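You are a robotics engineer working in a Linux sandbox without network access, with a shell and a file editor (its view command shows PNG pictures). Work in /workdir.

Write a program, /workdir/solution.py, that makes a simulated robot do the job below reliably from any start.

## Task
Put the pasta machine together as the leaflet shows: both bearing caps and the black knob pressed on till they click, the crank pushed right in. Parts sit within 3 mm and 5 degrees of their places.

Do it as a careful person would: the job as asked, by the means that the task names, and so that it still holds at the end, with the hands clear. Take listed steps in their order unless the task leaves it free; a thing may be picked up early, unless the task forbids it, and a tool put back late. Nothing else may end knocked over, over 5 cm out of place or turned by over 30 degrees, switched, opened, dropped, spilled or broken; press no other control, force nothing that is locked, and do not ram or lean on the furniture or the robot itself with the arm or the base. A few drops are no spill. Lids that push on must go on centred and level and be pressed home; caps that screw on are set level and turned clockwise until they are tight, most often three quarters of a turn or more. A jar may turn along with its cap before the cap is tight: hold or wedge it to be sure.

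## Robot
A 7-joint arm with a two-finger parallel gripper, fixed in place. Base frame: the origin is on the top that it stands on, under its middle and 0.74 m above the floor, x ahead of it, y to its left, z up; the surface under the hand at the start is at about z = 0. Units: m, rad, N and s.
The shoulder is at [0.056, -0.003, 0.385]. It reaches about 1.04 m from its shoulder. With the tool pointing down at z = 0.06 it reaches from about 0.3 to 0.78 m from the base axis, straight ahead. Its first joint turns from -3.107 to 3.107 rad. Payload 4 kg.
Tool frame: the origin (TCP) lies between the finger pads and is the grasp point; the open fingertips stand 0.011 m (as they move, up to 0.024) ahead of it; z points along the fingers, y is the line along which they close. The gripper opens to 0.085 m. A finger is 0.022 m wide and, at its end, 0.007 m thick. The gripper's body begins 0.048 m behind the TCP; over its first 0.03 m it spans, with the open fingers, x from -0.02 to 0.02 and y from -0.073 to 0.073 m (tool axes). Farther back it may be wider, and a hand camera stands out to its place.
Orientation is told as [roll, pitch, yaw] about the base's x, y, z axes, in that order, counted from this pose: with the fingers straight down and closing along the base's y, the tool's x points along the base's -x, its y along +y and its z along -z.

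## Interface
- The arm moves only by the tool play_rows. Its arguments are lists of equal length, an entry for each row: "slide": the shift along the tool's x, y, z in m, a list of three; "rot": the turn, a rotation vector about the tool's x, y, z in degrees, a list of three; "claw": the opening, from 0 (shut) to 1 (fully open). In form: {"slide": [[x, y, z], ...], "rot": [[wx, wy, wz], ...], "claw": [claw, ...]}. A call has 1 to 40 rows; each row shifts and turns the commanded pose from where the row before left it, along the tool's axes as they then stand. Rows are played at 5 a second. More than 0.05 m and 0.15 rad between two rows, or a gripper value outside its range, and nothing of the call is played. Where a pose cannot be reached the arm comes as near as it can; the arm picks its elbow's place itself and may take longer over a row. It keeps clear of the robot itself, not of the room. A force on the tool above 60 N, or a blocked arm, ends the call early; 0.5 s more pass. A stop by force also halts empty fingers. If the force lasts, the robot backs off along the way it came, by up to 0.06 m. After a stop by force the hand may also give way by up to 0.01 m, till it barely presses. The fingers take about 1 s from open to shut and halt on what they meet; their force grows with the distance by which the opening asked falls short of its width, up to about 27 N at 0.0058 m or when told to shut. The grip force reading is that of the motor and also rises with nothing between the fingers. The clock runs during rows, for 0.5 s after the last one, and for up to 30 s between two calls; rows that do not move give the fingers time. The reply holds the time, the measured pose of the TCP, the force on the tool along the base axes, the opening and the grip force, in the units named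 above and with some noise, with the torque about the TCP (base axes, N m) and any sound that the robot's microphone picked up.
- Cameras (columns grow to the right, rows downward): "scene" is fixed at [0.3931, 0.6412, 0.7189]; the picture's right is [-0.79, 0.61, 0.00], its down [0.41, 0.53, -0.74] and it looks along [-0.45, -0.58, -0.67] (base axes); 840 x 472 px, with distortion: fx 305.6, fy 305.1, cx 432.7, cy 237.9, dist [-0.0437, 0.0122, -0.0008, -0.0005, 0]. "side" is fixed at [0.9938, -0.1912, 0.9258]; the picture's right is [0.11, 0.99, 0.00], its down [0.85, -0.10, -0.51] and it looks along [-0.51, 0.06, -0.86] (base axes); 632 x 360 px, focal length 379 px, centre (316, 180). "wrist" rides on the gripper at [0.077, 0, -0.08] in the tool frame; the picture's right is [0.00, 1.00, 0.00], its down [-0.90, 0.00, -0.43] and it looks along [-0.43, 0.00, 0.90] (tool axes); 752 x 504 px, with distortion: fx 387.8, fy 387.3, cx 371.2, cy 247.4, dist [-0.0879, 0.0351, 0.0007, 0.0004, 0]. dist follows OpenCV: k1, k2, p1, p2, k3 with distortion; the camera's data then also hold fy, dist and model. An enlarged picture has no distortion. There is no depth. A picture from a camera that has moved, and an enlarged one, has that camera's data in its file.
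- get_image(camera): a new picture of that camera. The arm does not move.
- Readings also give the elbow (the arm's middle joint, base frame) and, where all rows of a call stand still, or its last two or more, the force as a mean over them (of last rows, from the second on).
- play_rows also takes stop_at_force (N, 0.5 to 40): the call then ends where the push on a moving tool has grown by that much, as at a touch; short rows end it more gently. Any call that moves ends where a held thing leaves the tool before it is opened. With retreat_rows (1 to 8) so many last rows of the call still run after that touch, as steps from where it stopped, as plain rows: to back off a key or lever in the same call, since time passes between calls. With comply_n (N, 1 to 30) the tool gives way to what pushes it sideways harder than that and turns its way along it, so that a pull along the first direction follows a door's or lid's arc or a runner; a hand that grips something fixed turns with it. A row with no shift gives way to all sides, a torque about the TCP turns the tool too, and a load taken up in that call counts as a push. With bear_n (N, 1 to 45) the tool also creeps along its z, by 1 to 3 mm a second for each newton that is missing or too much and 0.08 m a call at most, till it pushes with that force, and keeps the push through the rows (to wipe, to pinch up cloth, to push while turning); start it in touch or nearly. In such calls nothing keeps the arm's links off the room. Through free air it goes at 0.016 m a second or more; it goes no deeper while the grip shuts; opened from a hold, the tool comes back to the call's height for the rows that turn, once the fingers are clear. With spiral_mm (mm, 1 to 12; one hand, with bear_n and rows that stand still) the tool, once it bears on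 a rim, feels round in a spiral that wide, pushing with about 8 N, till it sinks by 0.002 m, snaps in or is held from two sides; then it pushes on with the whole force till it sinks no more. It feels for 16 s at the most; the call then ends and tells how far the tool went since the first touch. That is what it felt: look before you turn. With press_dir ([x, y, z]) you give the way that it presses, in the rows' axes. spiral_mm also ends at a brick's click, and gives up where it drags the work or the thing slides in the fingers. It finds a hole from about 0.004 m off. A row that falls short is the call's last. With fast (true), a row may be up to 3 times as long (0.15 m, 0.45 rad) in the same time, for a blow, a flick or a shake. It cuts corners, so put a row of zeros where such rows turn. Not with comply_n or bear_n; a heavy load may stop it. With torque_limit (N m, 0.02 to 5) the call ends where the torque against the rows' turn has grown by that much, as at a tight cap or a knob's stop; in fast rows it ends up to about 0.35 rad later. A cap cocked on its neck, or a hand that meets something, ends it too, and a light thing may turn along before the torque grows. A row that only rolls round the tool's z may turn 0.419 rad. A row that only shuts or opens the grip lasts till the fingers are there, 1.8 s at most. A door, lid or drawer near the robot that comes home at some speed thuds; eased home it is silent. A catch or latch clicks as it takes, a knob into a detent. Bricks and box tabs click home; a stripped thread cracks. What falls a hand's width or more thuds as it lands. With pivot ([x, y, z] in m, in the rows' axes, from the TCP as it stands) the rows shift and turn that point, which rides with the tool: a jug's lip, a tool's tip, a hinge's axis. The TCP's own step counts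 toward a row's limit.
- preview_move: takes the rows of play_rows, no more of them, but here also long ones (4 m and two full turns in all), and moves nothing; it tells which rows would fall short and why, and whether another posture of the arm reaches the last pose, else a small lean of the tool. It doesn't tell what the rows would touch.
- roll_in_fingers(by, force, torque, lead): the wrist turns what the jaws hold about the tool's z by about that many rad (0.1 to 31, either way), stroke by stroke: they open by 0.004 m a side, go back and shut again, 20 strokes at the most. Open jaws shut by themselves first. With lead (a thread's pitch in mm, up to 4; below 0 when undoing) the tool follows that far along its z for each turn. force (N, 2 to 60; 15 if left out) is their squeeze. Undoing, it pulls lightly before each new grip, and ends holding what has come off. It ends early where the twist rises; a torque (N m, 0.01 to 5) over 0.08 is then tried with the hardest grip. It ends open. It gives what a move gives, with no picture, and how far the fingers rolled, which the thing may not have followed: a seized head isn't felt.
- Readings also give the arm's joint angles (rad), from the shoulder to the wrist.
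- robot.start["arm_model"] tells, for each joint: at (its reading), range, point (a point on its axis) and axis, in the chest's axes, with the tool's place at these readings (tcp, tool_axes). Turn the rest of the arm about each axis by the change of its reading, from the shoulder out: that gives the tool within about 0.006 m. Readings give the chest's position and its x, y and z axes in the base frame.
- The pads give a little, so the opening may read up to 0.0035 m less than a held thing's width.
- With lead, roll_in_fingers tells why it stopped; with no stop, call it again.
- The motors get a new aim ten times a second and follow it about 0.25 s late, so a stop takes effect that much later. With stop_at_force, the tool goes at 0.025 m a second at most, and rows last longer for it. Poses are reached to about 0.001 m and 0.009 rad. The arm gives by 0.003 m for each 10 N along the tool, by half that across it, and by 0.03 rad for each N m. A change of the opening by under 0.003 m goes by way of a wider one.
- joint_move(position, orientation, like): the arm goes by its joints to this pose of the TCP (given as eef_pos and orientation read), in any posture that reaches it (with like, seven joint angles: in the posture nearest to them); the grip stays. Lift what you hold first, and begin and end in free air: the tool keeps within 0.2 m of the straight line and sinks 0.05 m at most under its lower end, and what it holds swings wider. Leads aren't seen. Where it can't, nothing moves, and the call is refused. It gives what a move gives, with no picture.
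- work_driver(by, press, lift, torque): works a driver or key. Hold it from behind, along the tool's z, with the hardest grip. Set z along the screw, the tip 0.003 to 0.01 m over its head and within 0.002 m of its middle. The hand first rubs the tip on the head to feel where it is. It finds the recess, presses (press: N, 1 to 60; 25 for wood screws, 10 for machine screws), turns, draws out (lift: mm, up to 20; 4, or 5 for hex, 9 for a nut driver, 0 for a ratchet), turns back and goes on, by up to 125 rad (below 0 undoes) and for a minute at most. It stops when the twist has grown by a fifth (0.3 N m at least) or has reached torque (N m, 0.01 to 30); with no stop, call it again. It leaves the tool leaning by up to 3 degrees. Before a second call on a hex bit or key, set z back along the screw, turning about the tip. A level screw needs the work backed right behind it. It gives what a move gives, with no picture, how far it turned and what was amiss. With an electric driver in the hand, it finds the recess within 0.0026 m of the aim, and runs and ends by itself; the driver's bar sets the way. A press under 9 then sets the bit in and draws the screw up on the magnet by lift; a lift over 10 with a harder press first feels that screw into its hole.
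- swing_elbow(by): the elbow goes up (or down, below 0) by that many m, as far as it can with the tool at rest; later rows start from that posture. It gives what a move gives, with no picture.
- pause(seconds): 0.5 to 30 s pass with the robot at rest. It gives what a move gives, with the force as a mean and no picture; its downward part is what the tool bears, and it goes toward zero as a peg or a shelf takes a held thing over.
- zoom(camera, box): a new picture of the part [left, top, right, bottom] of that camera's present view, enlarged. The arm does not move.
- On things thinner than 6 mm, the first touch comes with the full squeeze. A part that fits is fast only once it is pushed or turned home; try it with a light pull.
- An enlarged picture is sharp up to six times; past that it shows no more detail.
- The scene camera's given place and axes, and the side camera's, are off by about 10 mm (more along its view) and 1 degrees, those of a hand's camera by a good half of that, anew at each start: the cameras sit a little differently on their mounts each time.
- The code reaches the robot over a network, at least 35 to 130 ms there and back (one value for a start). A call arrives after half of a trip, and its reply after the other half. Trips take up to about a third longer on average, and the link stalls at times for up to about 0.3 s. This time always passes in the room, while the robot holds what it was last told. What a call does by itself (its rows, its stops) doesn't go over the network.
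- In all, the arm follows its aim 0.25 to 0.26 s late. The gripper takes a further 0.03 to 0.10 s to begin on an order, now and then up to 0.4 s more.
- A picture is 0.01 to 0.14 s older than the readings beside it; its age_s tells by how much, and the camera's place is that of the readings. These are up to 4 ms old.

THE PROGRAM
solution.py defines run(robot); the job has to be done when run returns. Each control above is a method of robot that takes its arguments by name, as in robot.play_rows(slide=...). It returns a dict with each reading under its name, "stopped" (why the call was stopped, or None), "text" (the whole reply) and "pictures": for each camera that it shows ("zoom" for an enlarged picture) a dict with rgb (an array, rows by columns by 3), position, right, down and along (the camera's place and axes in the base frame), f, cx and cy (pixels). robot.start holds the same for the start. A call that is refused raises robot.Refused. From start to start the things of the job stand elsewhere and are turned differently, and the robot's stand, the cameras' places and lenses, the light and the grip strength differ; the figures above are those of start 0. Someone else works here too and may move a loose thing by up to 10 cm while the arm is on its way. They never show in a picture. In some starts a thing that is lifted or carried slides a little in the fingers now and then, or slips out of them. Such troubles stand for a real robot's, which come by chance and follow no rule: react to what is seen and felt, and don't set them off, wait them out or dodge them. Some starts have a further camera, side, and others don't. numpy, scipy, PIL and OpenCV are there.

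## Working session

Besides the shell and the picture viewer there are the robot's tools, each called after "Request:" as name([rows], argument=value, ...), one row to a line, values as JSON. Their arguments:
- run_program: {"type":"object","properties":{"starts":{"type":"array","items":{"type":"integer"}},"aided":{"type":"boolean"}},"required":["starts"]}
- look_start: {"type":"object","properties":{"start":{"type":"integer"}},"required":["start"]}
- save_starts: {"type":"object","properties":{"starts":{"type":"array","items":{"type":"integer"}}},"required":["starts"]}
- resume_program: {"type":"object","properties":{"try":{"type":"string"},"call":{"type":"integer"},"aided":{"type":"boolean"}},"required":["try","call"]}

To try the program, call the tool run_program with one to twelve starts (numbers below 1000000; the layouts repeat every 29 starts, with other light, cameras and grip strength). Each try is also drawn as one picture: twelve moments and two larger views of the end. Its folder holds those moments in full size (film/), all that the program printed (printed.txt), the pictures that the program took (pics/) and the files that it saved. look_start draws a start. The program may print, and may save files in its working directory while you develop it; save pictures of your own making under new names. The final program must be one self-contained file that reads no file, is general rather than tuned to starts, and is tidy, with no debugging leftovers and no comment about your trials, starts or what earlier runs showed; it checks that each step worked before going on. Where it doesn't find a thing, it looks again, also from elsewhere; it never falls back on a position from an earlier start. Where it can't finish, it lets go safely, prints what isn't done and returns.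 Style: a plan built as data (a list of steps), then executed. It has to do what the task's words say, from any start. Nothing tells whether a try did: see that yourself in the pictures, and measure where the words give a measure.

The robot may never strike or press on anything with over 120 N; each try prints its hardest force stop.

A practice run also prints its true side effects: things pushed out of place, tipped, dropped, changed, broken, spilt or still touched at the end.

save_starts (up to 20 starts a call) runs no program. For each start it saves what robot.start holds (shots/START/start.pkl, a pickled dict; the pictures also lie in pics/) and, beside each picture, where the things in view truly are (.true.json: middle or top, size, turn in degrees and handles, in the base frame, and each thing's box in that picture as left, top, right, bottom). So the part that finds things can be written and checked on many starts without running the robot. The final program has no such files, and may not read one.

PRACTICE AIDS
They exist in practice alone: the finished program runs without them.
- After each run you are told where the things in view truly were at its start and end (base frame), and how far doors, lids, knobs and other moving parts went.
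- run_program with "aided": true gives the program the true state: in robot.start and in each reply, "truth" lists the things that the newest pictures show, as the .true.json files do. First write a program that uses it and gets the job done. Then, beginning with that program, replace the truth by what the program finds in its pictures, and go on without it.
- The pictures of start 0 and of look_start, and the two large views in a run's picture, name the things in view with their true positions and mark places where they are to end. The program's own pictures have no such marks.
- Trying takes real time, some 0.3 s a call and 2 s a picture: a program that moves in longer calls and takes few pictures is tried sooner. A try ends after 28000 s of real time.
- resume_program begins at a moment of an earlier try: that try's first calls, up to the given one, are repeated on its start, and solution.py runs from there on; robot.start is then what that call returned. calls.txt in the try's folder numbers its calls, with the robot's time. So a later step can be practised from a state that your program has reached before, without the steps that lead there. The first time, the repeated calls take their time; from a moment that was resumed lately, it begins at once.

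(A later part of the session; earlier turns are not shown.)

```bash
cd /workdir; cat src/10_head.py src/20_shapes.py
```

```text
"""Puts the pasta machine together in the order of its leaflet.

Things are found by matching models of their edges to the hand camera's pictures.
Poses are 4 x 4 matrices in metres; the models' dimensions are written in millimetres.
"""
import contextlib
import functools
import itertools
from dataclasses import dataclass, replace

import cv2
import numpy as np
from numpy.linalg import inv, norm
from scipy.ndimage import convolve1d, gaussian_filter
from scipy.spatial import ConvexHull, cKDTree
from scipy.spatial.transform import Rotation

MM = 1e-3
X, Y, Z = 0, 1, 2
UP = np.array([0.0, 0.0, 1.0])


class Trouble(Exception):
    """Something did not go as planned."""


class Slip(Trouble):
    """A held part has left the fingers."""


class NoWay(Trouble):
    """A move cannot be made."""


class Missing(Trouble):
    """A part is nowhere to be seen."""


# ---------------------------------------------------------------- poses

def pose(place=(0, 0, 0), axes=np.eye(3)):
    T = np.eye(4)
    T[:3, :3], T[:3, 3] = axes, place
    return T


def shift(x=0.0, y=0.0, z=0.0):
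    return pose(np.array([x, y, z]) * MM)


def turn(axis, degrees):
    T, a, b = np.eye(4), (axis + 1) % 3, (axis + 2) % 3
    cos, sin = np.cos(np.radians(degrees)), np.sin(np.radians(degrees))
    T[a, a], T[a, b], T[b, a], T[b, b] = cos, -sin, sin, cos
    return T


def from_vector(v):
    """The pose with this shift and rotation vector, or a stack of such poses."""
    T = np.zeros((*v.shape[:-1], 4, 4))
    T[..., :3, :3], T[..., :3, 3], T[..., 3, 3] = Rotation.from_rotvec(v[..., 3:]).as_matrix(), v[..., :3], 1
    return T


def to_vector(T):
    return np.r_[T[:3, 3], Rotation.from_matrix(T[:3, :3]).as_rotvec()]


def carry(T, points):
    return points @ T[:3, :3].T + T[:3, 3]


def apart(A, B):
    """Distance in mm and angle in degrees between two poses."""
    v = to_vector(inv(A) @ B)
    return norm(v[:3]) / MM, np.degrees(norm(v[3:]))


def between(A, B, share):
    v = to_vector(inv(A) @ B)
    return A @ from_vector(v * share)


def bearing(direction):
    return np.degrees(np.arctan2(direction[Y], direction[X]))


def flat(T):
    """The pose on the table that has the same place and heading."""
    return pose(T[:3, 3] * [1, 1, 0]) @ turn(Z, bearing(T[:3, X]))


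def spread(x, y, z, roll, pitch, yaw):
    """Standard deviations of a pose, given in mm and degrees."""
    return np.r_[np.array([x, y, z]) * MM, np.radians([roll, pitch, yaw])]


def directions(count):
    """Unit vectors spread evenly over all directions."""
    z, around = 1 - (2 * np.arange(count) + 1) / count, np.arange(count) * np.pi * (3 - 5 ** 0.5)
    return np.c_[np.sqrt(1 - z * z)[:, None] * np.c_[np.cos(around), np.sin(around)], z]


def wrap(angle):
    return (angle + np.pi) % (2 * np.pi) - np.pi


# ---------------------------------------------------------------- shapes

def box(x0, x1, y0, y1, z0, z1, rounding=0.0):
    corners = np.array(list(itertools.product((x0, x1), (y0, y1), (z0, z1))), float)
    if not rounding:
        return corners
    fan = np.array([c for c in itertools.product(range(5), repeat=3) if sum(c) == 4], float)
    fan /= norm(fan, axis=1)[:, None]
    side = np.sign(corners - corners.mean(0))
    return (corners[:, None] + rounding * side[:, None] * (fan - 1)).reshape(-1, 3)


def ring(axis, a, b, at, radius):
    t = np.linspace(0, 2 * np.pi, 24, endpoint=False)
    return np.insert(np.c_[a + radius * np.cos(t), b + radius * np.sin(t)], axis, at, axis=1)


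def rod(axis, a, b, *profile):
    return np.vstack([ring(axis, a, b, at, radius) for at, radius in profile])


def both_ends(*solids):
    return [solid * [side, 1, 1] for solid in solids for side in (-1, 1)]


def both_sides(*solids):
    return [solid * [1, side, 1] for solid in solids for side in (-1, 1)]


def skin(solids, step=8.0):
    """Points over convex solids, for checking clearances."""
    points = []
    for solid in solids:
        corners = solid[::1 + len(solid) // 17]
        points += [np.linspace(a, b, int(norm(b - a) / step) + 2) for a, b in itertools.combinations(corners, 2)]
    points = np.vstack([*solids, *points])
    return points[np.unique(np.round(points / (step / 2)), axis=0, return_index=True)[1]] * MM


def planes_of(solid):
    faces = ConvexHull(solid * MM).equations
    return faces[np.unique(faces.round(5), axis=0, return_index=True)[1]]


def outside(planes, points):
    """About how far outside a convex solid each point is."""
    return (points @ planes[:, :3].T + planes[:, 3]).max(1)


def passage(planes, eye, rays):
    """Where rays from the eye enter and leave a convex solid, as shares of their length."""
    slope = rays @ planes[:, :3].T + 1e-12
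    cut = -(planes @ np.r_[eye, 1] + 1e-5) / slope
    return np.where(slope < 0, cut, 0).max(1), np.where(slope > 0, cut, np.inf).min(1)


class Shape:
    """Convex solids less a hollow, with their edges and outlines on their faces. `painted` solids show the colour."""

    def __init__(self, colour, solids, outlines=(), painted=None, hollow=None, creased=True):
        self.colour, self.solids = colour, solids
        self.planes, self.hollow = [planes_of(solid) for solid in solids], None if hollow is None else planes_of(hollow)
        self.paint = skin([solid - np.clip(0.5 * (solid - solid.mean(0)), -5, 5) for solid in painted or solids])
        edges = []
        for index, points in enumerate(solids):
            hull = ConvexHull(points * MM)
            faces = hull.equations
            for f, neighbours in enumerate(hull.neighbors):
                for corner, g in enumerate(neighbours):
                    if g > f and faces[f, :3] @ faces[g, :3] < 0.9999:
                        ends = hull.points[np.delete(hull.simplices[f], corner)]
                        edges.append((*ends, faces[f], faces[g], index))
        for points, normal in outlines:
            face = np.r_[normal, -points[0] @ normal * MM]
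            edges += [(a * MM, b * MM, face, face, -1) for a, b in zip(points, np.roll(points, 1, 0))]
        self.start, self.end, self.left, self.right, self.owner = map(np.array, zip(*edges))
        self.sharp = creased & (np.sum(self.left[:, :3] * self.right[:, :3], 1) < 0.8) | (self.owner < 0)
        self.skin = skin(solids)
        self.boxes = np.array([[points.min(0), points.max(0)] for points in solids]) * MM
        self.corners = box(*np.c_[self.boxes[:, 0].min(0), self.boxes[:, 1].max(0)].ravel())
        self.middle = self.corners.mean(0)
        self.hull = np.vstack(solids)[ConvexHull(np.vstack(solids)).vertices] * MM

    def sight(self, eye, points, owner=None):
        """What share of the way from the eye to each point is clear of the shape, all in the shape's own axes."""
        rays, clear = points - eye, np.ones(len(points))
        for index, (planes, limits) in enumerate(zip(self.planes, self.boxes)):
            slab = (limits[:, None] - eye) / (rays + 1e-12)
            near = np.flatnonzero(slab.min(0).max(1) < np.minimum(slab.max(0).min(1), clear))
            if owner is not None:
                near = near[owner[near] != index]
            enter, leave = passage(planes, eye, rays[near])
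            if self.hollow is not None:
                into, out = passage(self.hollow, eye, rays[near])
                enter = np.where((into <= enter) & (enter < out), out, enter)
            clear[near] = np.where(enter < np.minimum(leave, clear[near]), enter, clear[near])
        return clear

    def hides(self, eye, points, owner=None):
        return (1 - self.sight(eye, points, owner)) * norm(points - eye, axis=1) > 0.4 * MM

    def visible_edges(self, eye, step):
        """Points along the edges that the eye sees, their directions, and which are contours."""
        left, right = self.left @ np.r_[eye, 1] > 0, self.right @ np.r_[eye, 1] > 0
        seen = np.flatnonzero((left ^ right) | (left & right & self.sharp))
        lengths = norm(self.end[seen] - self.start[seen], axis=1)
        total = np.cumsum(lengths)
        at = np.arange(step / 2, total[-1], step)
        i = np.searchsorted(total, at)
        edge = seen[i]
        along = (self.end[edge] - self.start[edge]) / lengths[i, None]
        points = self.end[edge] - along * (total[i] - at)[:, None]
        free = ~self.hides(eye, points, self.owner[edge])
        return points[free], along[free], (left ^ right)[edge][free]

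    def distance(self, points, limit):
        """About how near the points come to the shape, up to `limit`."""
        points = points[np.all((points > self.corners[0] - limit) & (points < self.corners[-1] + limit), 1)]
        for planes, (low, high) in zip(self.planes, self.boxes):
            beyond = np.maximum(low - points, points - high)
            to_box = norm(np.maximum(beyond, 0), axis=1) + np.minimum(beyond.max(1), 0)
            near = to_box < limit
            if near.any():
                gaps = np.maximum(to_box[near], outside(planes, points[near]))
                if self.hollow is not None:
                    gaps = np.maximum(gaps, -outside(self.hollow, points[near]))
                limit = min(limit, gaps.min())
        return limit


def frame_shape():
    """The origin is on the table between the cheeks; +x is the crank's side and -y the front."""
    red = [box(-142.7, -100.4, -21.8, 21.8, 50, 94.6, 4),
           *both_ends(box(76.3, 92, -35.8, 35.8, 10.1, 65.9), box(76.3, 92, -8.1, 8.1, 65.9, 114.7),
                      *both_sides(box(76.3, 92, 18.9, 35.8, 65.9, 114.7)), box(91.9, 100.9, -37.6, 37.6, 9.9, 114.7, 2.7))]
    steel = [box(-104.8, 104.8, -99.6, 59.6, 0, 10.1, 2.1), *both_sides(box(-59.6, 59.6, 29.1, 32.9, 9, 11.8, 1.3)),
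             rod(Z, -125, 0, (94.6, 3.9), (105, 3.9), (106.6, 3.1)), rod(X, -13.5, 95, (100.9, 13), (124.3, 13), (125, 11.8)),
             *both_ends(box(79.5, 98.8, -83.8, -35.8, 52.9, 65), rod(Z, 89, -72, (65, 3.9), (80.7, 3.9), (82.9, 2.8)))]
    label = np.array([[-44.9, -93, 10.1], [44.9, -93, 10.1], [44.9, -77.2, 10.1], [-44.9, -77.2, 10.1]])
    return Shape('red', red + steel, [(label, UP), (ring(X, -13.5, 95, 125, 5.2), np.eye(3)[X])], painted=red)


def tray_shape():
    def level(z, radius):
        corner = ring(Z, 0, 0, z, radius)[:7] + [68.3, 22.5, 0]
        return np.vstack([corner, corner[::-1] * [-1, 1, 1], corner * [-1, -1, 1], corner[::-1] * [1, -1, 1]])
    body = np.vstack([level(0, 2.4), level(0.9, 4.3), level(2.8, 5.3), level(18.7, 5.3), level(19.7, 4.7)])
    return Shape('green', [body], [(level(19.7, 2.9), UP), (level(3, 2.5), UP)],
                 hollow=np.vstack([level(2.4, 2.9), level(99, 2.9)]))


def scraper_shape():
    blade = np.vstack([box(-74, 74, -8, 8, 0, 10), box(-74, 74, -2.4, 2.4, 0, 16.4)])
    block = np.vstack([box(76.6, 90.8, -4.8, 4.8, 1.5, 23.9), box(76.6, 90.8, -3.4, 3.4, 0, 1.5)])
    return Shape('pale', [blade, box(-76.6, 76.6, -4.5, 4.5, 1.5, 13.8), *both_ends(block)])


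def roller_shape():
    return Shape('pale', [rod(X, 0, 0, (-74.6, 12.5), (74.6, 12.5)),
                          *both_ends(rod(X, 0, 0, (74.6, 4.9), (88.9, 4.9), (90.8, 3.9)))])


def cap_shape():
    leg = np.vstack([box(-7, 7, 8.8, 18.2, 2.9, 13.9), box(-7, 7, 10, 16.9, 0, 2.9)])
    return Shape('black', [box(-7.6, 7.6, -26.8, 26.8, 13.9, 29.9, 1.3), *both_sides(leg),
                           rod(Z, 0, 0, (29.9, 3.8), (39.8, 3.8), (41.9, 2.6))])


def hopper_shape():
    slope = ((17.9, 0), (26.9, 45.9))
    side = np.array([[x, y - wall, z] for x in (-69.1, 69.1) for y, z in slope for wall in (0, 2.7)])
    end = np.array([[x, y * s, z] for x in (69.1, 71.9) for y, z in slope for s in (-1, 1)])
    holes = [(hole, UP) for hole in both_ends(ring(Z, 84.1, 0, 23.7, 4.5))]
    return Shape('pale', [*both_sides(side), *both_ends(end, box(71.9, 95, -12, 12, 18.2, 23.7))], holes)


def lid_shape():
    return Shape('orange', [box(-72.8, 72.8, -27.7, 27.7, 7.2, 10.4), box(-67.5, 67.5, -20.6, 20.6, 0, 7.2),
                            rod(Z, 0, 0, (10.4, 7.7), (17.2, 7.7)),
                            rod(Z, 0, 0, (17.2, 7.7), (19.6, 10.9), (30.6, 10.9), (32, 10.2))])


def noodle_shape():
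    holes = [(hole, side * UP) for z, side in ((32.5, 1), (25, -1)) for hole in both_ends(ring(Z, 88.9, 0, z, 4.6))]
    red = both_ends(box(66.5, 74.8, -23.7, 23.7, 0, 50.6, 2.8))
    steel = [box(-66.5, 66.5, -21.3, 21.3, 20, 35.8), *both_sides(box(-67, 67, 21.3, 24, 0, 44.5)),
             *both_ends(box(74.8, 99.8, -10.9, 10.9, 25, 32.5))]
    return Shape('red', red + steel, holes, painted=both_ends(box(66.5, 74.8, -23.7, 23.7, 40, 50.6)))


def crank_shape():
    """The tip is at the origin, the shaft lies along +x and the arm along +y."""
    def bend(x, y, start):
        angles = np.linspace(start, start + 90, 5)
        return np.vstack([carry(pose((x, y, 0)) @ turn(Z, angle), ring(Y, 5.2, 0, 0, 4.9)) for angle in angles])
    steel = [rod(X, 0, 0, (0, 3.9), (0.9, 4.9), (54, 4.9)), rod(Y, 55.8, 0, (2, 4.9), (66, 4.9)),
             rod(X, 67.9, 0, (58, 4.9), (69, 4.9)), bend(50.6, 5.2, -90), bend(61, 62.7, 90)]
    handle = rod(X, 67.9, 0, (68.4, 7.8), (101.6, 11), (124.2, 9.1), (125.6, 7.8))
    return Shape('pale', [*steel, handle], painted=steel, creased=False)


def knob_shape():
    return Shape('black', [rod(Z, 0, 0, (0, 16), (18.4, 16), (19.6, 15.3))], 3 * [(ring(Z, 0, 0, 0, 4.1), -UP)])


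def roller_rest_shape():
    posts = both_sides(box(47, 63, 13.5, 19.5, 7.6, 13.3), box(47, 63, 40.5, 46.5, 7.6, 13.3))
    return Shape('wood', [box(-47, 47, -6, 6, 0, 7.6), *both_ends(box(47, 63, -55, 55, 0, 7.6), *posts)])


def leaflet_shape():
    """A card that leans back on a prop; the origin is the middle of its foot."""
    def strip(x0, x1, low, high):
        return np.array([[x, 153 * up + back, 265 * up] for x in (x0, x1) for up in (low, high) for back in (0, 2)])
    prism = np.array([[x, y, z] for x in (-210, 210) for y, z in ((0, 0), (153, 265), (193, 0))])
    return Shape('pale', [prism], painted=[strip(-210, 210, 0, 0.04), *both_ends(strip(195, 210, 0, 1))])


def stand_shape():
    """The robot's own foot, plate and pole."""
    return Shape('black', [box(-96, 118, -134, 218, 66, 98), rod(Z, 0, 40, (0, 110), (66, 110)),
                           rod(Z, 60, 0, (98, 50), (440, 50)), rod(Z, -56, 178, (98, 32), (1200, 32))])


def finger_reach(gap):
    """How far the fingertips stand ahead of the TCP at this opening; both in mm."""
    return min(24.0, np.sqrt(57 ** 2 - (gap / 2 - 5) ** 2) - 32)


def hand_solids(gap):
    """The fingers with their linkage, the hand's body, its camera and the wrist, in tool axes."""
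    def slab(half_width, *outline):
        return np.array([[x, y, z] for x in (-half_width, half_width) for y, z in outline])
    y, tip = gap / 2, finger_reach(gap)
    finger = slab(11, (y, tip), (y + 7, tip), (y + 13, tip - 30), (y + 13, tip - 38), (y, tip - 38))
    knuckle = slab(14, (y, tip - 38), (y + 15, tip - 34), (y + 32, tip - 48), (y + 32, tip - 57))
    outer = slab(17, (y + 19, tip - 51), (y + 32, tip - 51), (69, tip - 97), (55, tip - 106))
    inner = slab(19.5, (y + 2, tip - 42), (y + 13, tip - 42), (19, -78), (7, -78))
    return [*both_sides(finger, knuckle, outer, inner), box(-30, 30, -40, 40, -110, -63),
            box(-60, -30, -21, 21, -122, -76), box(66, 100, -18, 18, -110, -74),
            box(40, 92, -46, 46, -172, -140), rod(Z, 0, 0, (-350, 47), (-110, 45))]
```

```bash
cd /workdir; cat src/30_vision.py src/40_arm.py
```

```text
# ---------------------------------------------------------------- matching shapes to pictures

CAMERA_AT, CAMERA_TILT = np.array([77, 0, -80]) * MM, 25.4
BORDER = 20

# How far a pose may be off: in the axes of the table, of the hand, and of a part's seat.
STANDING_STILL, ON_TABLE = spread(1, 1, 0.05, 0.01, 0.01, 0.4), spread(6, 6, 0.2, 0.1, 0.1, 4)
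HELD_STILL, IN_HAND = spread(0.5, 0.5, 0.3, 0.4, 0.3, 0.4), spread(5, 0.7, 5, 1.5, 8, 1.5)
SITTING, ASKEW = spread(1, 1, 1, 1, 1, 1), spread(4, 4, 6, 4, 4, 4)


class Picture:
    """A picture of the hand's camera, freed of distortion. `mount` corrects the camera's stated pose."""

    def __init__(self, data, tool, gap, mount):
        u, _, v = np.linalg.svd(np.array([data['right'], data['down'], data['along']]).T)
        self.stated = pose(carry(tool, CAMERA_AT), u @ v)
        self.pose = self.stated @ mount
        lens = np.array([[data['f'], 0, data['cx'] - 0.5], [0, data.get('fy', data['f']), data['cy'] - 0.5], [0, 0, 1]])
        self.lens = lens + BORDER * np.outer([1, 1, 0], [0, 0, 1])
        height, width, _ = np.shape(data['rgb'])
        self.size = np.array([width, height]) + 2 * BORDER
        x, y = cv2.initUndistortRectifyMap(lens, np.array(data.get('dist', [0.0] * 5)), None, self.lens, self.size, cv2.CV_32F)
        self.rgb = cv2.remap(np.asarray(data['rgb']), x, y, cv2.INTER_LANCZOS4, borderMode=cv2.BORDER_REPLICATE)
        self.tones = cv2.GaussianBlur(np.sqrt(self.rgb.astype(np.float32) * 255), (0, 0), 0.8)
        self.free = np.pad(np.uint8((x > 3) & (x < width - 4) & (y > 3) & (y < height - 4))[3:-3, 3:-3], 3)
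        for solid in hand_solids(gap)[:8]:
            self.blank(carry(tool, solid * MM))

    @property
    def eye(self):
        return self.pose[:3, 3]

    @property
    def matrix(self):
        return self.lens @ inv(self.pose)[:3]

    def project(self, points):
        q = carry(self.matrix, points)
        return np.clip(q[..., :2] / np.maximum(q[..., 2:], MM), -5000, 5000)

    def blank(self, corners):
        """Leaves out the part of the picture that a convex solid covers."""
        outline = cv2.convexHull(self.project(corners).astype(np.int32))
        cv2.fillConvexPoly(self.free, outline, 0)
        cv2.polylines(self.free, [outline], True, 0, 13)

    def cover(self, shape, T):
        """The pixels that a shape at this pose covers."""
        mask = np.zeros_like(self.free)
        for solid in shape.solids:
            corners = carry(T, solid * MM)
            if ((corners - self.eye) @ self.pose[:3, 2]).min() > 0.02:
                cv2.fillConvexPoly(mask, cv2.convexHull(np.rint(self.project(corners)).astype(np.int32)), 1)
        return mask

    def depth(self, things):
        """For each pixel, how far ahead of the camera the table or one of the things is; and where it is a thing."""
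        u, v = np.meshgrid(*(np.arange(1.5, size, 4) for size in self.size))
        rays = np.c_[u.ravel(), v.ravel(), np.ones(u.size)] @ inv(self.matrix[:, :3]).T
        table = self.eye[Z] / np.maximum(-rays[:, Z], self.eye[Z])
        nearest = np.min([shape.sight(carry(inv(T), self.eye), carry(inv(T), self.eye + rays)) for shape, T in things], 0)
        table, nearest = (cv2.resize(np.float32(a).reshape(u.shape), self.size, interpolation=cv2.INTER_NEAREST)
                          for a in (table, nearest))
        return np.minimum(table, nearest), nearest < table

    def lookup(self, image, pixels, *layer):
        u = np.clip(np.rint(pixels).astype(int), 0, self.size - 1)
        return image[(*layer, u[..., 1], u[..., 0])]

    def edges_across(self, pixels, normals, reach):
        """Clearness and exact offset of the edges met at each half pixel along the normals."""
        steps = np.arange(-reach - 1, reach + 1.01, 0.5)
        profile = 0
        for side in (-2, -1, 0, 1, 2):
            line = pixels + side * normals[:, ::-1] * [-1, 1]
            at = (line[:, None] + steps[:, None] * normals[:, None]).astype(np.float32)
            profile = profile + cv2.remap(self.tones, at, None, cv2.INTER_LINEAR, borderMode=cv2.BORDER_REPLICATE) / 5
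        slope = norm(profile[:, 2:] - profile[:, :-2], axis=2)
        before, here, after = slope[:, :-2], slope[:, 1:-1], slope[:, 2:]
        strength = np.where((here >= before) & (here > after), here, 0) ** 2
        beside = 0.25 * (before - after) / np.minimum(before - 2 * here + after, -1e-6)
        return strength / (strength + 6 ** 2), steps[2:-2] + np.clip(beside, -0.25, 0.25)


def outline_in(picture, shape, T, others, step):
    """The shape's edge points that are in plain view, in base axes."""
    points, along, contour = shape.visible_edges(carry(inv(T), picture.eye), step)
    points, along = carry(T, points), along @ T[:3, :3].T
    seen = picture.lookup(picture.free, picture.project(points)) > 0
    for other, where in others:
        back = inv(where)
        seen[seen] = ~other.hides(carry(back, picture.eye), carry(back, points[seen]))
    if seen.sum() < 10:
        raise Trouble('it is out of sight')
    return points[seen], along[seen], contour[seen]


class Match:
    """The edges that a picture shows within `reach` pixels of where a shape's edges should be."""

    def __init__(self, picture, shape, T, others, reach):
        scale = picture.lens[0, 0] / norm(picture.eye - carry(T, shape.middle))
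        self.points, along, contour = outline_in(picture, shape, T, others, 5 / scale)
        self.worth = np.where(contour, 1, 0.4)
        pixels = picture.project(self.points)
        gradient = np.stack([picture.project(self.points + 1e-5 * axis) - pixels for axis in np.eye(3)], 2) / 1e-5
        tangent = np.einsum('nij,nj->ni', gradient, along)
        normal = tangent[:, ::-1] * [-1, 1] / (norm(tangent, axis=1)[:, None] + 1e-9)
        self.pull = np.einsum('ni,nij->nj', normal, gradient)
        self.clear, self.offsets = picture.edges_across(pixels, normal, reach)
        self.hit = ((self.clear > 0.2) & (np.abs(self.offsets) < max(1.2, 0.5 * MM * scale))).any(1)
        self.support = np.average(self.hit, weights=self.worth)
        self.evidence = self.worth @ (self.hit - np.where(contour, 0.5, 0.3))

    def backing(self, axes):
        """The support by the edges that fix a shift along x, or along y, whichever is less."""
        weights = self.worth[:, None] * (self.pull @ axes[:3, :2]) ** 2
        return (self.hit @ weights / weights.sum(0)).min()

    def rows(self, axes):
        """How far each edge point moves in the picture as the shape shifts along and turns about these axes."""
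        return np.c_[self.pull @ axes[:3, :3], np.cross(self.points - axes[:3, 3], self.pull) @ axes[:3, :3]]


def align(matches, rows, doubt, state, trials, blurs):
    """The step that best lays the edge points on edges, reached from each of the trial steps."""
    clear, offsets, worth = (np.concatenate([getattr(m, key) for m in matches]) for key in ('clear', 'offsets', 'worth'))
    point, middle = np.arange(len(rows)), clear.shape[1] // 2
    for blur in blurs:
        kernel = np.exp(-0.5 * (np.arange(-6 * int(blur + 1), 6 * int(blur + 1) + 1) / (2 * blur)) ** 2)
        mass, moment = (convolve1d(a, kernel, axis=1, mode='constant') for a in (clear, clear * offsets))
        for _ in range(5):
            at = np.clip(np.rint(2 * trials @ rows.T).astype(int) + middle, 0, 2 * middle)
            found = mass[point, at] + 1e-9
            weight = worth * found / (found + 0.3) / (1 + blur) ** 2
            normal = (rows.T * weight[:, None]) @ rows + np.diag(doubt ** -2.0)
            pull = (weight * moment[point, at] / found) @ rows - state / doubt ** 2
            trials = np.linalg.solve(normal, pull[..., None])[..., 0]
    fitness = np.log(found + 0.3) @ worth - 2 * np.sum(((state + trials) / doubt) ** 2, 1)
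    return trials[np.argmax(fitness)]


def refine(pictures, shape, T, others, axes, doubt, wide=True):
    """Moves the pose, within `doubt` about the given axes, till the edges match. Gives pose and support."""
    random, change = np.random.default_rng(0), np.eye(4)
    rounds = [(40, 80, 1.0, (4, 2.5, 1.5)), (14, 30, 0.3, (2.5, 1.5, 1))] if wide else []
    for reach, count, share, blurs in rounds + [(6, 1, 0, (1.5, 1)), (4, 1, 0, (1, 0.7))]:
        matches = [Match(picture, shape, axes @ change @ inv(axes) @ T, others, reach) for picture in pictures]
        trials = random.normal(size=(count, 6)) * doubt * share
        trials[0] = 0
        rows = np.vstack([match.rows(axes) for match in matches])
        change = from_vector(align(matches, rows, doubt, to_vector(change), trials, blurs)) @ change
    return axes @ change @ inv(axes) @ T, np.mean([match.support for match in matches])


def confirm(pictures, shape, T, others, axes, little, much):
    """The pose refined within `little` doubt, unless one within `much` fits better: the farther off, the more so."""
    near, near_support = refine(pictures, shape, T, others, axes, little, wide=False)
    far, far_support = refine(pictures, shape, T, others, axes, much)
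    distance, angle = apart(near @ inv(T) @ axes, far @ inv(T) @ axes)
    note('confirm', near_support, to_vector(inv(axes) @ near @ inv(T) @ axes), far_support, to_vector(inv(axes) @ far @ inv(T) @ axes))
    if 1.05 - far_support < 0.9 * np.exp(-(distance + 0.7 * angle) / 16) * (1.05 - near_support):
        return far, far_support
    return near, near_support


def calibrate(pictures, shape, T, others, mount):
    """Finds the pose of a shape on the table and the hand camera's true mount from several views."""
    poses = [refine([picture], shape, T, others, T, spread(7, 7, 7, 0.7, 0.7, 1.2))[0] for picture in pictures]
    doubt = np.r_[spread(20, 20, 0.1, 0.01, 0.01, 5), spread(5, 5, 8, 0.6, 0.6, 0.6)]
    for _ in range(4):
        matches = [Match(picture, shape, own, others, 5) for picture, own in zip(pictures, poses)]
        rows = np.vstack([np.c_[match.rows(T), -match.rows(picture.pose)] for picture, match in zip(pictures, matches)])
        state = np.r_[T[2, 3] * UP, np.cross(UP, -T[2, :3]), to_vector(mount)]
        if poses[0] is T:
            step = align(matches, rows, doubt, state, np.zeros((1, 12)), (1.5, 1, 0.7))
        else:
            offsets = np.concatenate([match.rows(T) @ to_vector(inv(T) @ own) for match, own in zip(matches, poses)])
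            step = np.linalg.solve(rows.T @ rows + np.diag(doubt ** -2.0), rows.T @ offsets - state / doubt ** 2)
        T, mount = T @ from_vector(step[:6]), mount @ from_vector(step[6:])
        poses = [T] * len(pictures)
        for picture in pictures:
            picture.pose = picture.stated @ mount
    return T, mount, min(match.support for match in matches)

# ---------------------------------------------------------------- the arm

SHOULDER = np.array([0.06, 0.0, 0.385])
UPPER_ARM, FOREARM, WRIST_TO_TCP = 0.4208, 0.3143, 0.3095
WRIST_RANGE, FOLDED = (0.256, 0.722), 0.2     # from the shoulder, and at least from the first joint's axis
JOINT_RANGE = np.array([[-2.6, 2.6], [-0.25, 2], [-3, 3], [0.1, 2.5], [-2.3, 2.3], [-1.95, 1.95], [-2.92, 2.92]])
STRAIGHT_WRIST = 0.25
TOOL_DOWN = turn(X, 180)


def wrist_of(T):
    return T[:3, 3] - WRIST_TO_TCP * T[:3, 2]


def joints_for(T, near=np.zeros(7)):
    """The joint angles that reach a tool pose with the elbow straight up, and the wrist twisted least from `near`."""
    x, y, z = wrist_of(T) - SHOULDER
    span = np.clip(norm([x, y, z]), 0.2, UPPER_ARM + FOREARM - 1e-4)
    elbow = np.arccos((span ** 2 - UPPER_ARM ** 2 - FOREARM ** 2) / (2 * UPPER_ARM * FOREARM))
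    lean = np.arctan2(np.hypot(x, y), z) - np.arctan2(FOREARM * np.sin(elbow), UPPER_ARM + FOREARM * np.cos(elbow))
    heading = np.arctan2(y, x)
    W = (turn(Z, np.degrees(heading)) @ turn(Y, np.degrees(lean + elbow)))[:3, :3].T @ T[:3, :3]
    twist, bend, roll = np.arctan2(-W[1, 2], W[0, 2]), np.arccos(np.clip(W[2, 2], -1, 1)), np.arctan2(W[2, 1], W[2, 0])
    if abs(wrap(twist - near[4])) > np.pi / 2:
        twist, bend, roll = twist + np.pi, -bend, roll + np.pi
    return np.array([heading, lean, 0, elbow, near[4] + wrap(twist - near[4]), bend, near[6] + wrap(roll - near[6])])


def tool_at(joints):
    heading, lean, swivel, elbow, twist, bend, roll = np.degrees(joints)
    return (pose(SHOULDER) @ turn(Z, heading) @ turn(Y, lean) @ turn(Z, -swivel) @ pose(UP * UPPER_ARM) @ turn(Y, elbow)
            @ pose(UP * FOREARM) @ turn(Z, -twist) @ turn(Y, bend) @ turn(Z, 180 - roll) @ pose(UP * WRIST_TO_TCP))


def forearm(T):
    """Points on the forearm as the arm reaches this tool pose."""
    heading, lean = joints_for(T)[:2]
    elbow = SHOULDER + UPPER_ARM * np.array([np.sin(lean) * np.cos(heading), np.sin(lean) * np.sin(heading), np.cos(lean)])
    return (np.linspace(wrist_of(T), elbow, 12)[:, None] + 0.055 * directions(24)).reshape(-1, 3)


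def postures(path, near=np.zeros(7)):
    """The joint angles at each pose of a path that the arm follows without a break."""
    found = []
    for T in path:
        joints = joints_for(T, near)
        if abs(joints[5]) < 0.1:
            joints[4], joints[6] = near[4], near[6] + wrap(joints[4] + joints[6] - near[4] - near[6])
        near = joints
        found.append(joints)
    return np.array(found)


def reachable(*path, leeway=0.0):
    """Whether the arm can take the first of these poses and go on through the others."""
    wrists = np.array([wrist_of(T) for T in path]) - SHOULDER
    spans, slack = norm(wrists, axis=1), leeway / 10
    if spans.min() < WRIST_RANGE[0] - slack or spans.max() > WRIST_RANGE[1] + slack or norm(wrists[:, :2], axis=1).min() < FOLDED - slack:
        return False
    joints = postures(path)
    twist, bend, roll = joints[:, 4:].T
    return (np.all((JOINT_RANGE[:, 0] - leeway <= joints) & (joints <= JOINT_RANGE[:, 1] + leeway))
            and np.all((np.abs(bend) > STRAIGHT_WRIST) | (np.abs(twist + roll) < JOINT_RANGE[6, 1] + leeway)))


def within_reach(T):
    """Whether the arm can come down to this pose from above."""
    return reachable(*(raised(T, T[Z, 3] + above) for above in (0.2, 0.15, 0.1, 0.06, 0.03)), T)


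def strain(T):
    """How awkward the wrist's posture is."""
    twist, bend, roll = joints_for(T)[4:]
    return abs(roll) / 3 + max(0, abs(twist) - 1) + 0.8 * np.clip((STRAIGHT_WRIST + 0.1 - bend) / 0.2, 0, 1)


def raised(T, height):
    """The pose lifted to at least this height, and drawn in or pushed out to stay within reach."""
    T = pose(UP * max(0.0, height - T[2, 3])) @ T
    x, y, z = wrist_of(T) - SHOULDER
    near, far = np.sqrt(np.maximum(np.square(WRIST_RANGE) - z * z, FOLDED ** 2))
    return pose(np.array([x, y, 0]) * (np.clip(np.hypot(x, y), near + 1e-4, far - 1e-4) / np.hypot(x, y) - 1)) @ T


def straight(A, B, step=20.0, angle=6.0):
    """Poses from A to B along a line, at most `step` mm and `angle` degrees apart."""
    distance, turned = apart(A, B)
    count = int(np.ceil(max(distance / step, turned / angle, 1e-6)))
    return [between(A, B, (i + 1) / count) for i in range(count)]


def swung(start, end):
    """The tool's poses as the joints turn evenly from one posture to another."""
    count = int(np.abs(end - start) @ [25, 25, 10, 20, 12, 12, 8]) + 2
    return [tool_at(joints) for joints in np.linspace(start, end, count)]


class Arm:
    """Moves the tool and keeps track of the pose that was last commanded."""

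    def __init__(self, robot):
        self.robot, self.clicked = robot, False
        self.read(robot.start)
        self.aim = self.tool
        self.claw = 1.0

    def read(self, reply):
        self.reply = reply
        self.tool = pose(reply['eef_pos'], Rotation.from_euler('xyz', reply['orientation']).as_matrix()) @ turn(Y, 180)
        self.joints, self.gap = np.array(reply['joint angles']), reply['finger_gap'] / MM
        self.listen(reply)

    def listen(self, reply):
        self.clicked |= any('heard' in line and 'snap' in line for line in reply['text'].splitlines())

    def call(self, control, goal, **arguments):
        """Tells whether the arm was stopped on its way to the goal."""
        try:
            self.read(getattr(self.robot, control)(**arguments))
        except self.robot.Refused as refusal:
            raise NoWay(f'the robot refused: {refusal}') from None
        stopped = self.reply['stopped']
        self.aim = self.tool if stopped else goal
        if stopped and 'left the tool' in stopped:
            raise Slip('it slipped out of the fingers')
        return bool(stopped)

    def play(self, path, **options):
        """Follows the poses. Tells whether the arm was stopped on the way."""
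        poses = []
        for T in path:
            poses += straight(poses[-1] if poses else self.aim, T, 45, 8)
        for first in range(0, len(poses), 40):
            part = poses[first:first + 40]
            steps = np.array([to_vector(inv(a) @ b) for a, b in zip([self.aim, *part], part)])
            if self.call('play_rows', part[-1], slide=steps[:, :3].tolist(), rot=np.degrees(steps[:, 3:]).tolist(),
                         claw=[self.claw] * len(part), **options):
                return True
        return False

    def check_arrival(self):
        if self.reply['stopped']:
            raise Trouble('the arm was ' + self.reply['stopped'].split(';')[0])
        if apart(self.tool, self.aim)[0] > 12:
            self.aim = self.tool
            raise Trouble('the arm fell short')

    def go(self, path):
        if path:
            self.play(path)
            self.check_arrival()

    def feel(self, goal, pace, force):
        """Goes straight to the goal, `pace` mm a row. Tells whether a touch stopped it."""
        return self.play(straight(self.aim, goal, pace, 1), stop_at_force=force)

    def settle(self, T, tolerance=0.5, tries=4):
        """Goes to a pose close by and nudges the tool till it is there."""
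        self.go(straight(self.aim, T, 8, 3))
        for _ in range(tries):
            distance, angle = apart(self.tool, T)
            if distance < tolerance and angle < 0.6 * tolerance:
                break
            self.aim = between(self.aim, self.tool, 0.7)
            self.go([T])

    def swing(self, posture, halvings=2):
        """Turns the joints evenly to a posture, in stages that each bend away little from a straight line."""
        stages = int(np.abs(posture - self.joints) @ [0.7, 0.5, 0.5, 0.5, 0.8, 0.8, 0]) + 1
        for joints in np.linspace(self.joints, posture, stages + 1)[1:]:
            T = tool_at(joints)
            angles = Rotation.from_matrix((T @ turn(Y, 180))[:3, :3]).as_euler('xyz')
            try:
                self.call('joint_move', T, position=T[:3, 3].tolist(), orientation=angles.tolist(), like=joints.tolist())
            except NoWay:
                if not halvings:
                    raise
                self.swing((self.joints + joints) / 2, halvings - 1)
                self.swing(joints, halvings - 1)
            self.check_arrival()

    def fingers(self, gap):
        claw = float(np.clip(gap / 85, 0, 1))
        if claw != self.claw:
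            self.claw = claw
            self.play([self.aim])
```

```bash
cd /workdir; cat src/50_find.py src/55_hunt.py
```

```text
# ---------------------------------------------------------------- finding things on the table

CELL, MARGIN = 4 * MM, 70
GRID_CORNER, GRID = np.array([-0.1, -0.8]), (275, 400)
ROUGHLY_ON_TABLE = spread(4, 4, 1, 0.2, 0.2, 3)


def chroma(picture):
    """Logarithms of red over green, of blue over green, and of green."""
    red, green, blue = np.moveaxis(np.log(cv2.GaussianBlur(picture.rgb.astype(np.float32), (0, 0), 0.7) + 4), 2, 0)
    return np.dstack([red - green, blue - green, green])


def table_tint(picture):
    """The colour of the table before the robot, against which all other colours are told."""
    places = np.array([carry(pose(SHOULDER * [1, 1, 0]) @ turn(Z, bearing), np.array([distance, 0, 0]))
                       for distance in np.linspace(0.15, 0.35, 12) for bearing in range(-40, 40, 2)])
    pixels = picture.project(places)
    return np.median(picture.lookup(chroma(picture), pixels[picture.lookup(picture.free, pixels) > 0]), 0)[:2]


def colour_masks(picture, tint):
    """How surely each pixel has each of the parts' colours, from -1 to 1."""
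    red, blue, light = np.moveaxis(chroma(picture) - np.float32([*tint, 0]), 2, 0)
    wood = (np.hypot(red, blue) < 0.07) & (picture.free > 0)
    light = light - np.median(light[wood] if wood.sum() > 2000 else light)
    grey = np.minimum(blue - red - 0.19, red + 0.38) / 0.06
    margins = {'pale': np.minimum(grey, (light + 0.55) / 0.15), 'black': np.minimum(grey, (-0.25 - light) / 0.15),
               'green': (-0.33 - red) / 0.08, 'red': np.minimum(red - 0.3, red + 2 * blue - 0.3) / 0.1,
               'orange': np.minimum(red - blue - 0.17, 0.6 - red - 2 * blue) / 0.06}
    return {colour: np.clip(margin, -1, 1) for colour, margin in margins.items()}


def paint_and_halo(shape, rest):
    """Points that show the colour of a thing lying this way, and points just beside it that do not."""
    paint, bulk = carry(rest, shape.paint), carry(rest, shape.skin)
    beside = bulk[:, None] + ring(Z, 0, 0, 0, 8)[::3] * MM
    beside = beside[cKDTree(bulk[:, :2]).query(beside[..., :2])[0] > 6 * MM]
    beside = beside[cKDTree(paint).query(beside)[0] < 20 * MM]
    random = np.random.default_rng(0)
    return random.permutation(paint)[:120], random.permutation(beside)[:120]


class Survey:
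    """Finds things in some pictures of the table, leaving out what is already accounted for."""

    def __init__(self, pictures, tint, known):
        self.pictures, self.known = pictures, []
        self.masks = {picture: colour_masks(picture, tint) for picture in pictures}
        self.open = {picture: picture.free.copy() for picture in pictures}
        self.layers = {}
        for shape, T in known:
            self.account_for(shape, T)

    def account_for(self, shape, T):
        self.known.append((shape, T))
        self.layers.clear()
        for picture in self.pictures:
            self.open[picture][picture.cover(shape, T) > 0] = 0

    def layer(self, colour, level):
        """For each cell at this level above the table, how surely the pictures show the colour there."""
        if (colour, level) not in self.layers:
            cells = np.c_[[0, CELL, 0, 0], [CELL, 0, 0, 0], [*GRID_CORNER, level * CELL, 1]]
            votes, voters = 0, 1e-3
            for picture in self.pictures:
                seen, shown = (cv2.warpPerspective(image, picture.matrix @ cells, GRID[::-1], flags=cv2.WARP_INVERSE_MAP | way)
                               for image, way in ((self.open[picture], cv2.INTER_NEAREST),
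                                                  (self.masks[picture][colour], cv2.INTER_LINEAR)))
                votes, voters = votes + seen * shown, voters + seen
            self.layers[colour, level] = np.pad(np.float32(votes / voters), MARGIN)
        return self.layers[colour, level]

    def guesses(self, shape, rest, span):
        """The few poses in which the thing would cover its colour best."""
        def mean(points, yaw):
            cells = np.rint(carry(turn(Z, yaw), points) / CELL).astype(int) + [MARGIN, MARGIN, 0]
            return sum(self.layer(shape.colour, level)[i:i + rows, j:j + columns] for i, j, level in cells) / len(cells)
        rows, columns = GRID
        paint, halo = paint_and_halo(shape, rest)
        yaws = np.arange(0, span, max(3, 0.7 / norm(np.ptp(paint[:, :2], axis=0))))
        scores = np.array([mean(paint, yaw) for yaw in yaws])
        scores = np.where(scores > 0.2, scores - [mean(halo, yaw) for yaw in yaws], 0)
        for _ in range(4):
            k, i, j = np.unravel_index(scores.argmax(), scores.shape)
            if scores[k, i, j] > 0.4:
                yield pose([*(GRID_CORNER + CELL * np.array([i, j])), 0]) @ turn(Z, yaws[k]) @ rest
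            scores[np.abs(wrap(np.radians(yaws - yaws[k]) * 360 / span)) < 0.5, max(i - 4, 0):i + 5, max(j - 4, 0):j + 5] = 0

    def showing(self, shape, T):
        """The pictures in which a good part of the thing is in view."""
        paint = carry(T, shape.paint)
        pictures = [p for p in self.pictures if p.lookup(self.open[p], p.project(paint)).mean() > 0.3]
        if not pictures:
            raise Trouble('it is out of sight')
        return pictures

    def likeness(self, shape, T):
        """How well the pictures show the thing's colour and its outline at this pose, each from 0 to 1."""
        colours, edges = [], []
        for picture in self.showing(shape, T):
            pixels = picture.project(carry(T, shape.paint))
            pixels = pixels[picture.lookup(self.open[picture], pixels) > 0]
            colours.append(picture.lookup(self.masks[picture][shape.colour], pixels) > -0.3)
            match = Match(picture, shape, T, self.known, 4)
            inside = cv2.erode(picture.cover(shape, T), np.ones((5, 5), np.uint8))
            edges.append(match.hit[picture.lookup(inside, picture.project(match.points)) == 0])
        return np.concatenate(colours).mean(), np.concatenate(edges).mean()

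    def find(self, shape, rests=(np.eye(4),), span=360):
        """Where the thing lies, in one of its ways of resting, or None."""
        best, found = 1.4, None
        for rank, rest in enumerate(rests):
            for T in self.guesses(shape, rest, span):
                with contextlib.suppress(Trouble):
                    pictures, middle = self.showing(shape, T), pose(carry(T, shape.middle))
                    T = refine(pictures, shape, T, self.known, middle, ROUGHLY_ON_TABLE)[0]
                    colour, outline = self.likeness(shape, T)
                    merit = colour + outline - 0.15 / len(pictures) - 0.05 * rank
                    if merit > best and min(colour, outline) > 0.5:
                        best, found = merit, flat(T @ inv(rest)) @ rest
        note('find', shape.colour, best, found)
        if found is not None:
            self.account_for(shape, found)
        return found


# ---------------------------------------------------------------- finding a part that lies anyhow

VIEWPOINTS = directions(200)
FACES_DOWN = Rotation.from_euler('xy', [(0, 0), (0, 0), (90, 0), (-90, 0), (180, 0), (0, 90), (0, -90)], degrees=True)
TURNS_OVER = Rotation.concatenate([Rotation.create_group('O'), Rotation.from_rotvec(np.outer([1, 3, 5, 7], [np.pi / 4, 0, 0]))])
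ANYHOW = spread(2.5, 2.5, 2.5, 5, 2.5, 2.5)
SLANTS = 8


@functools.cache
def sketches(shape, count=48):
    """For each viewpoint, points on the edges that show from there, and the edges' directions."""
    table = []
    for direction in VIEWPOINTS:
        points, along, contour = shape.visible_edges(shape.middle + 0.3 * direction, MM)
        worth = np.cumsum(np.where(contour, 1, 0.4) * norm(np.cross(along, direction), axis=1))
        picked = np.searchsorted(worth, (np.arange(count) + 0.5) / count * worth[-1])
        table.append([points[picked] - shape.middle, along[picked]])
    return np.float32(table)


class Clues:
    """What one picture shows of a colour, and of edges, that the known things do not account for."""

    def __init__(self, picture, mask, known):
        self.picture, self.matrix = picture, np.float32(picture.matrix)
        depth, on_thing = picture.depth(known)
        self.depth = np.where(picture.free > 0, depth + 6 * MM, 0)
        widespread = cv2.blur(np.maximum(mask, 0), (141, 141))
        self.colour = cv2.GaussianBlur(np.minimum(mask, np.where(on_thing, 0, 1 - 1.2 * widespread)), (0, 0), 2)

        edges = cv2.Canny(np.uint8(picture.tones), 16, 36, L2gradient=True) * picture.free
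        for shape, T in known:
            with contextlib.suppress(Trouble):
                others = [other for other in known if other[1] is not T]
                for pixel in picture.project(outline_in(picture, shape, T, others, 1.5 * MM)[0]):
                    cv2.circle(edges, np.rint(pixel).astype(int), 2, 0, -1)
        rise = cv2.Sobel(picture.tones, -1, 1, 0) + 1j * cv2.Sobel(picture.tones, -1, 0, 1)
        slant = np.angle(-gaussian_filter((rise ** 2).sum(2), 1.5))
        self.edges = np.zeros((SLANTS, *edges.shape), np.float16)
        for k in range(SLANTS):
            alike = (edges > 0) & (np.abs(wrap(slant - 2 * np.pi * k / SLANTS)) < 0.6)
            nearness = 1 / (1 + (cv2.distanceTransform(np.uint8(~alike), cv2.DIST_L2, 3) / 3.5) ** 2)
            self.edges[k] = nearness - 0.7 * cv2.blur(nearness, (61, 61))

    def locate(self, points):
        """The pixels of projected points, and which of the points are in plain view."""
        pixels = points[..., :2] / np.maximum(points[..., 2:], MM)
        u, v = np.moveaxis(np.clip(pixels + 0.5, 0, np.float32(self.picture.size - 1)).astype(np.int32), -1, 0)
        return u, v, points[..., 2] < self.depth[v, u]

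    def colour_at(self, points):
        u, v, seen = self.locate(carry(self.matrix, points))
        return self.colour[v, u] * seen

    def outline(self, shape, turns, middles):
        """How well the edges match the shape at each of these poses."""
        towards = np.einsum('ni,nij->nj', np.float32(self.picture.eye) - middles, turns)
        sketch = sketches(shape)[(towards @ np.float32(VIEWPOINTS).T).argmax(1)]
        points, along = np.moveaxis(sketch @ np.swapaxes(self.matrix[:, :3] @ turns, 1, 2)[:, None], 1, 0)
        u, v, seen = self.locate(points + carry(self.matrix, middles)[:, None])
        slant = np.arctan2(along[..., 1] - np.float32(v) * along[..., 2], along[..., 0] - np.float32(u) * along[..., 2])
        return np.mean(self.edges[np.rint(slant * (SLANTS / np.pi)).astype(int) % SLANTS, v, u] * seen, 1, np.float32)


class Swarm:
    """Many trial poses of a shape, as turns and places of its middle, which move to where the clues are."""

    def __init__(self, shape, clues, beyond):
        self.shape, self.clues, self.beyond, self.random = shape, clues, beyond, np.random.default_rng()
        self.paint = np.float32(self.random.permutation(shape.paint)[:16] - shape.middle)
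        self.hull = np.float32(shape.hull - shape.middle)
        self.turns = self.middles = self.merits = None

    def lowest(self, turns):
        return (turns[:, Z] @ self.hull.T).min(1)

    def colour(self, turns, middles):
        points = self.paint @ np.swapaxes(turns, 1, 2) + middles[:, None]
        return np.mean([clue.colour_at(points).mean(1) for clue in self.clues], 0)

    def merit(self, turns, middles):
        amiss = (np.maximum(0, -middles[:, Z] - self.lowest(turns)) + self.beyond(middles)) / (20 * MM)
        outline = np.mean([clue.outline(self.shape, turns, middles) for clue in self.clues], 0)
        return outline + 0.4 * self.colour(turns, middles) - amiss

    def jolts(self, count, size):
        return np.float32(Rotation.from_rotvec(self.random.normal(size=(count, 3)) * size).as_matrix())

    def scatter(self, centre, batches=15, count=20_000):
        """Starts from the best of many poses round the centre, most of them about level and where the colour shows."""
        random, kept = self.random, []
        places = np.float32(centre * [1, 1, 0] + random.uniform([-0.25, -0.25, 0], [0.25, 0.25, 0.2], (batches * count, 3)))
        chance = np.exp(5 * np.mean([clue.colour_at(places) for clue in self.clues], 0) - places[:, Z] / 0.1 - self.beyond(places) / 0.01)
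        for _ in range(batches):
            turns = (self.jolts(count, random.exponential(0.25, (count, 1))) @ self.jolts(count, 9 * UP)
                     @ random.choice(np.float32(FACES_DOWN.as_matrix()), count))
            middles = random.choice(places, count, p=chance / chance.sum())
            middles -= np.einsum('nij,nj->ni', turns, random.choice(self.paint, count))
            middles[:, Z] = np.maximum(middles[:, Z], -self.lowest(turns))
            likely = np.argsort(-self.colour(turns, middles))[:count // 2]
            likely = likely[np.argsort(-self.merit(turns[likely], middles[likely]))[:300]]
            kept.append((turns[likely], middles[likely]))
        self.turns, self.middles = map(np.concatenate, zip(*kept))

    def turn_over(self, poses, copies=6):
        """Starts from these poses, each turned over in all ways."""
        self.turns = np.float32([T[:3, :3] @ R for T in poses for R in TURNS_OVER.as_matrix()] * copies)
        self.middles = np.float32([carry(T, self.shape.middle) for T in poses for _ in TURNS_OVER.as_matrix()] * copies)

    def climb(self, survivors, rounds=90):
        """Jolts each pose again and again and keeps what fits better, while the worst poses drop out."""
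        arms = np.maximum(norm(np.ptp(self.hull, axis=0) * (1 - np.eye(3)), axis=1), 0.03)
        merits, turns, middles = self.merit(self.turns, self.middles), self.turns, self.middles
        for count, size in zip(np.geomspace(len(merits), survivors, rounds).astype(int), np.geomspace(8 * MM, MM, rounds)):
            order = np.argsort(-merits)[:count]
            merits, turns, middles = merits[order], turns[order], middles[order]
            sizes = self.random.exponential(size, (count, 1))
            strides = sizes * self.random.normal(size=(count, 3)) * np.sqrt(arms.max() / arms)
            new_turns = turns @ self.jolts(count, 1.2 * sizes / arms)
            new_middles = middles + np.einsum('nij,nj->ni', turns, np.float32(strides))
            new_merits = self.merit(new_turns, new_middles)
            better = new_merits > merits
            merits[better], turns[better], middles[better] = new_merits[better], new_turns[better], new_middles[better]
        self.merits, self.turns, self.middles = merits, turns, middles

    def leaders(self, count, distance):
        """The best poses, no two of which put the shape within this distance of the same place."""
        found, outlines = [], []
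        for i in np.argsort(-self.merits):
            T = pose(self.middles[i], Rotation.from_matrix(self.turns[i]).as_matrix()) @ pose(-self.shape.middle)
            points = carry(T, self.shape.hull)
            if all(other.query(points)[0].max() > distance for other in outlines):
                found.append(T)
                outlines.append(cKDTree(carry(T, np.vstack([self.shape.hull, self.shape.skin]))))
                if len(found) == count or self.merits[i] < 0.6 * self.merits.max():
                    break
        return found


@dataclass
class Sighting:
    pose: np.ndarray
    evidence: float = 0            # what speaks for it: edge points that the pictures show, less those that they lack
    share: float = 0               # that evidence against the most that such a thing in plain view could give


def sight(survey, shape, T):
    """The pose made exact, with what speaks for it."""
    pictures = [picture for picture in survey.pictures if in_view(picture, shape, T, survey.known)]
    if pictures:
        with contextlib.suppress(Trouble):
            for _ in range(2):
                T = refine(pictures, shape, T, survey.known, T @ pose(shape.middle), ANYHOW, wide=False)[0]
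            evidence = sum(Match(picture, shape, T, survey.known, 4).evidence for picture in pictures)
            return Sighting(T, evidence, evidence / sum(Match(picture, shape, T, [], 4).worth.sum() / 2 for picture in pictures))
    return Sighting(T)


def in_view(picture, shape, T, others):
    with contextlib.suppress(Trouble):
        return len(outline_in(picture, shape, T, others, 4 * MM)[0]) > 15
    return False


def sightings(survey, shape, centre, beyond, hints):
    """The likeliest poses of a thing that lies anyhow round the centre, not beyond the table; the best comes first."""
    clues = [Clues(picture, survey.masks[picture][shape.colour], survey.known) for picture in survey.pictures]
    swarm = Swarm(shape, clues, beyond)
    swarm.scatter(centre)
    swarm.climb(300)
    swarm.turn_over([*hints, *swarm.leaders(4, 20 * MM)])
    swarm.climb(len(swarm.turns) // 3)
    found = [sight(survey, shape, T) for T in (*hints, *swarm.leaders(8, 5 * MM))]
    best = max(found, key=lambda sighting: sighting.evidence).pose @ pose(shape.middle)
    found += [sight(survey, shape, best @ turn(X, angle) @ pose(-shape.middle)) for angle in (90, 180, 270)]
    return sorted(found, key=lambda sighting: -sighting.evidence)
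```

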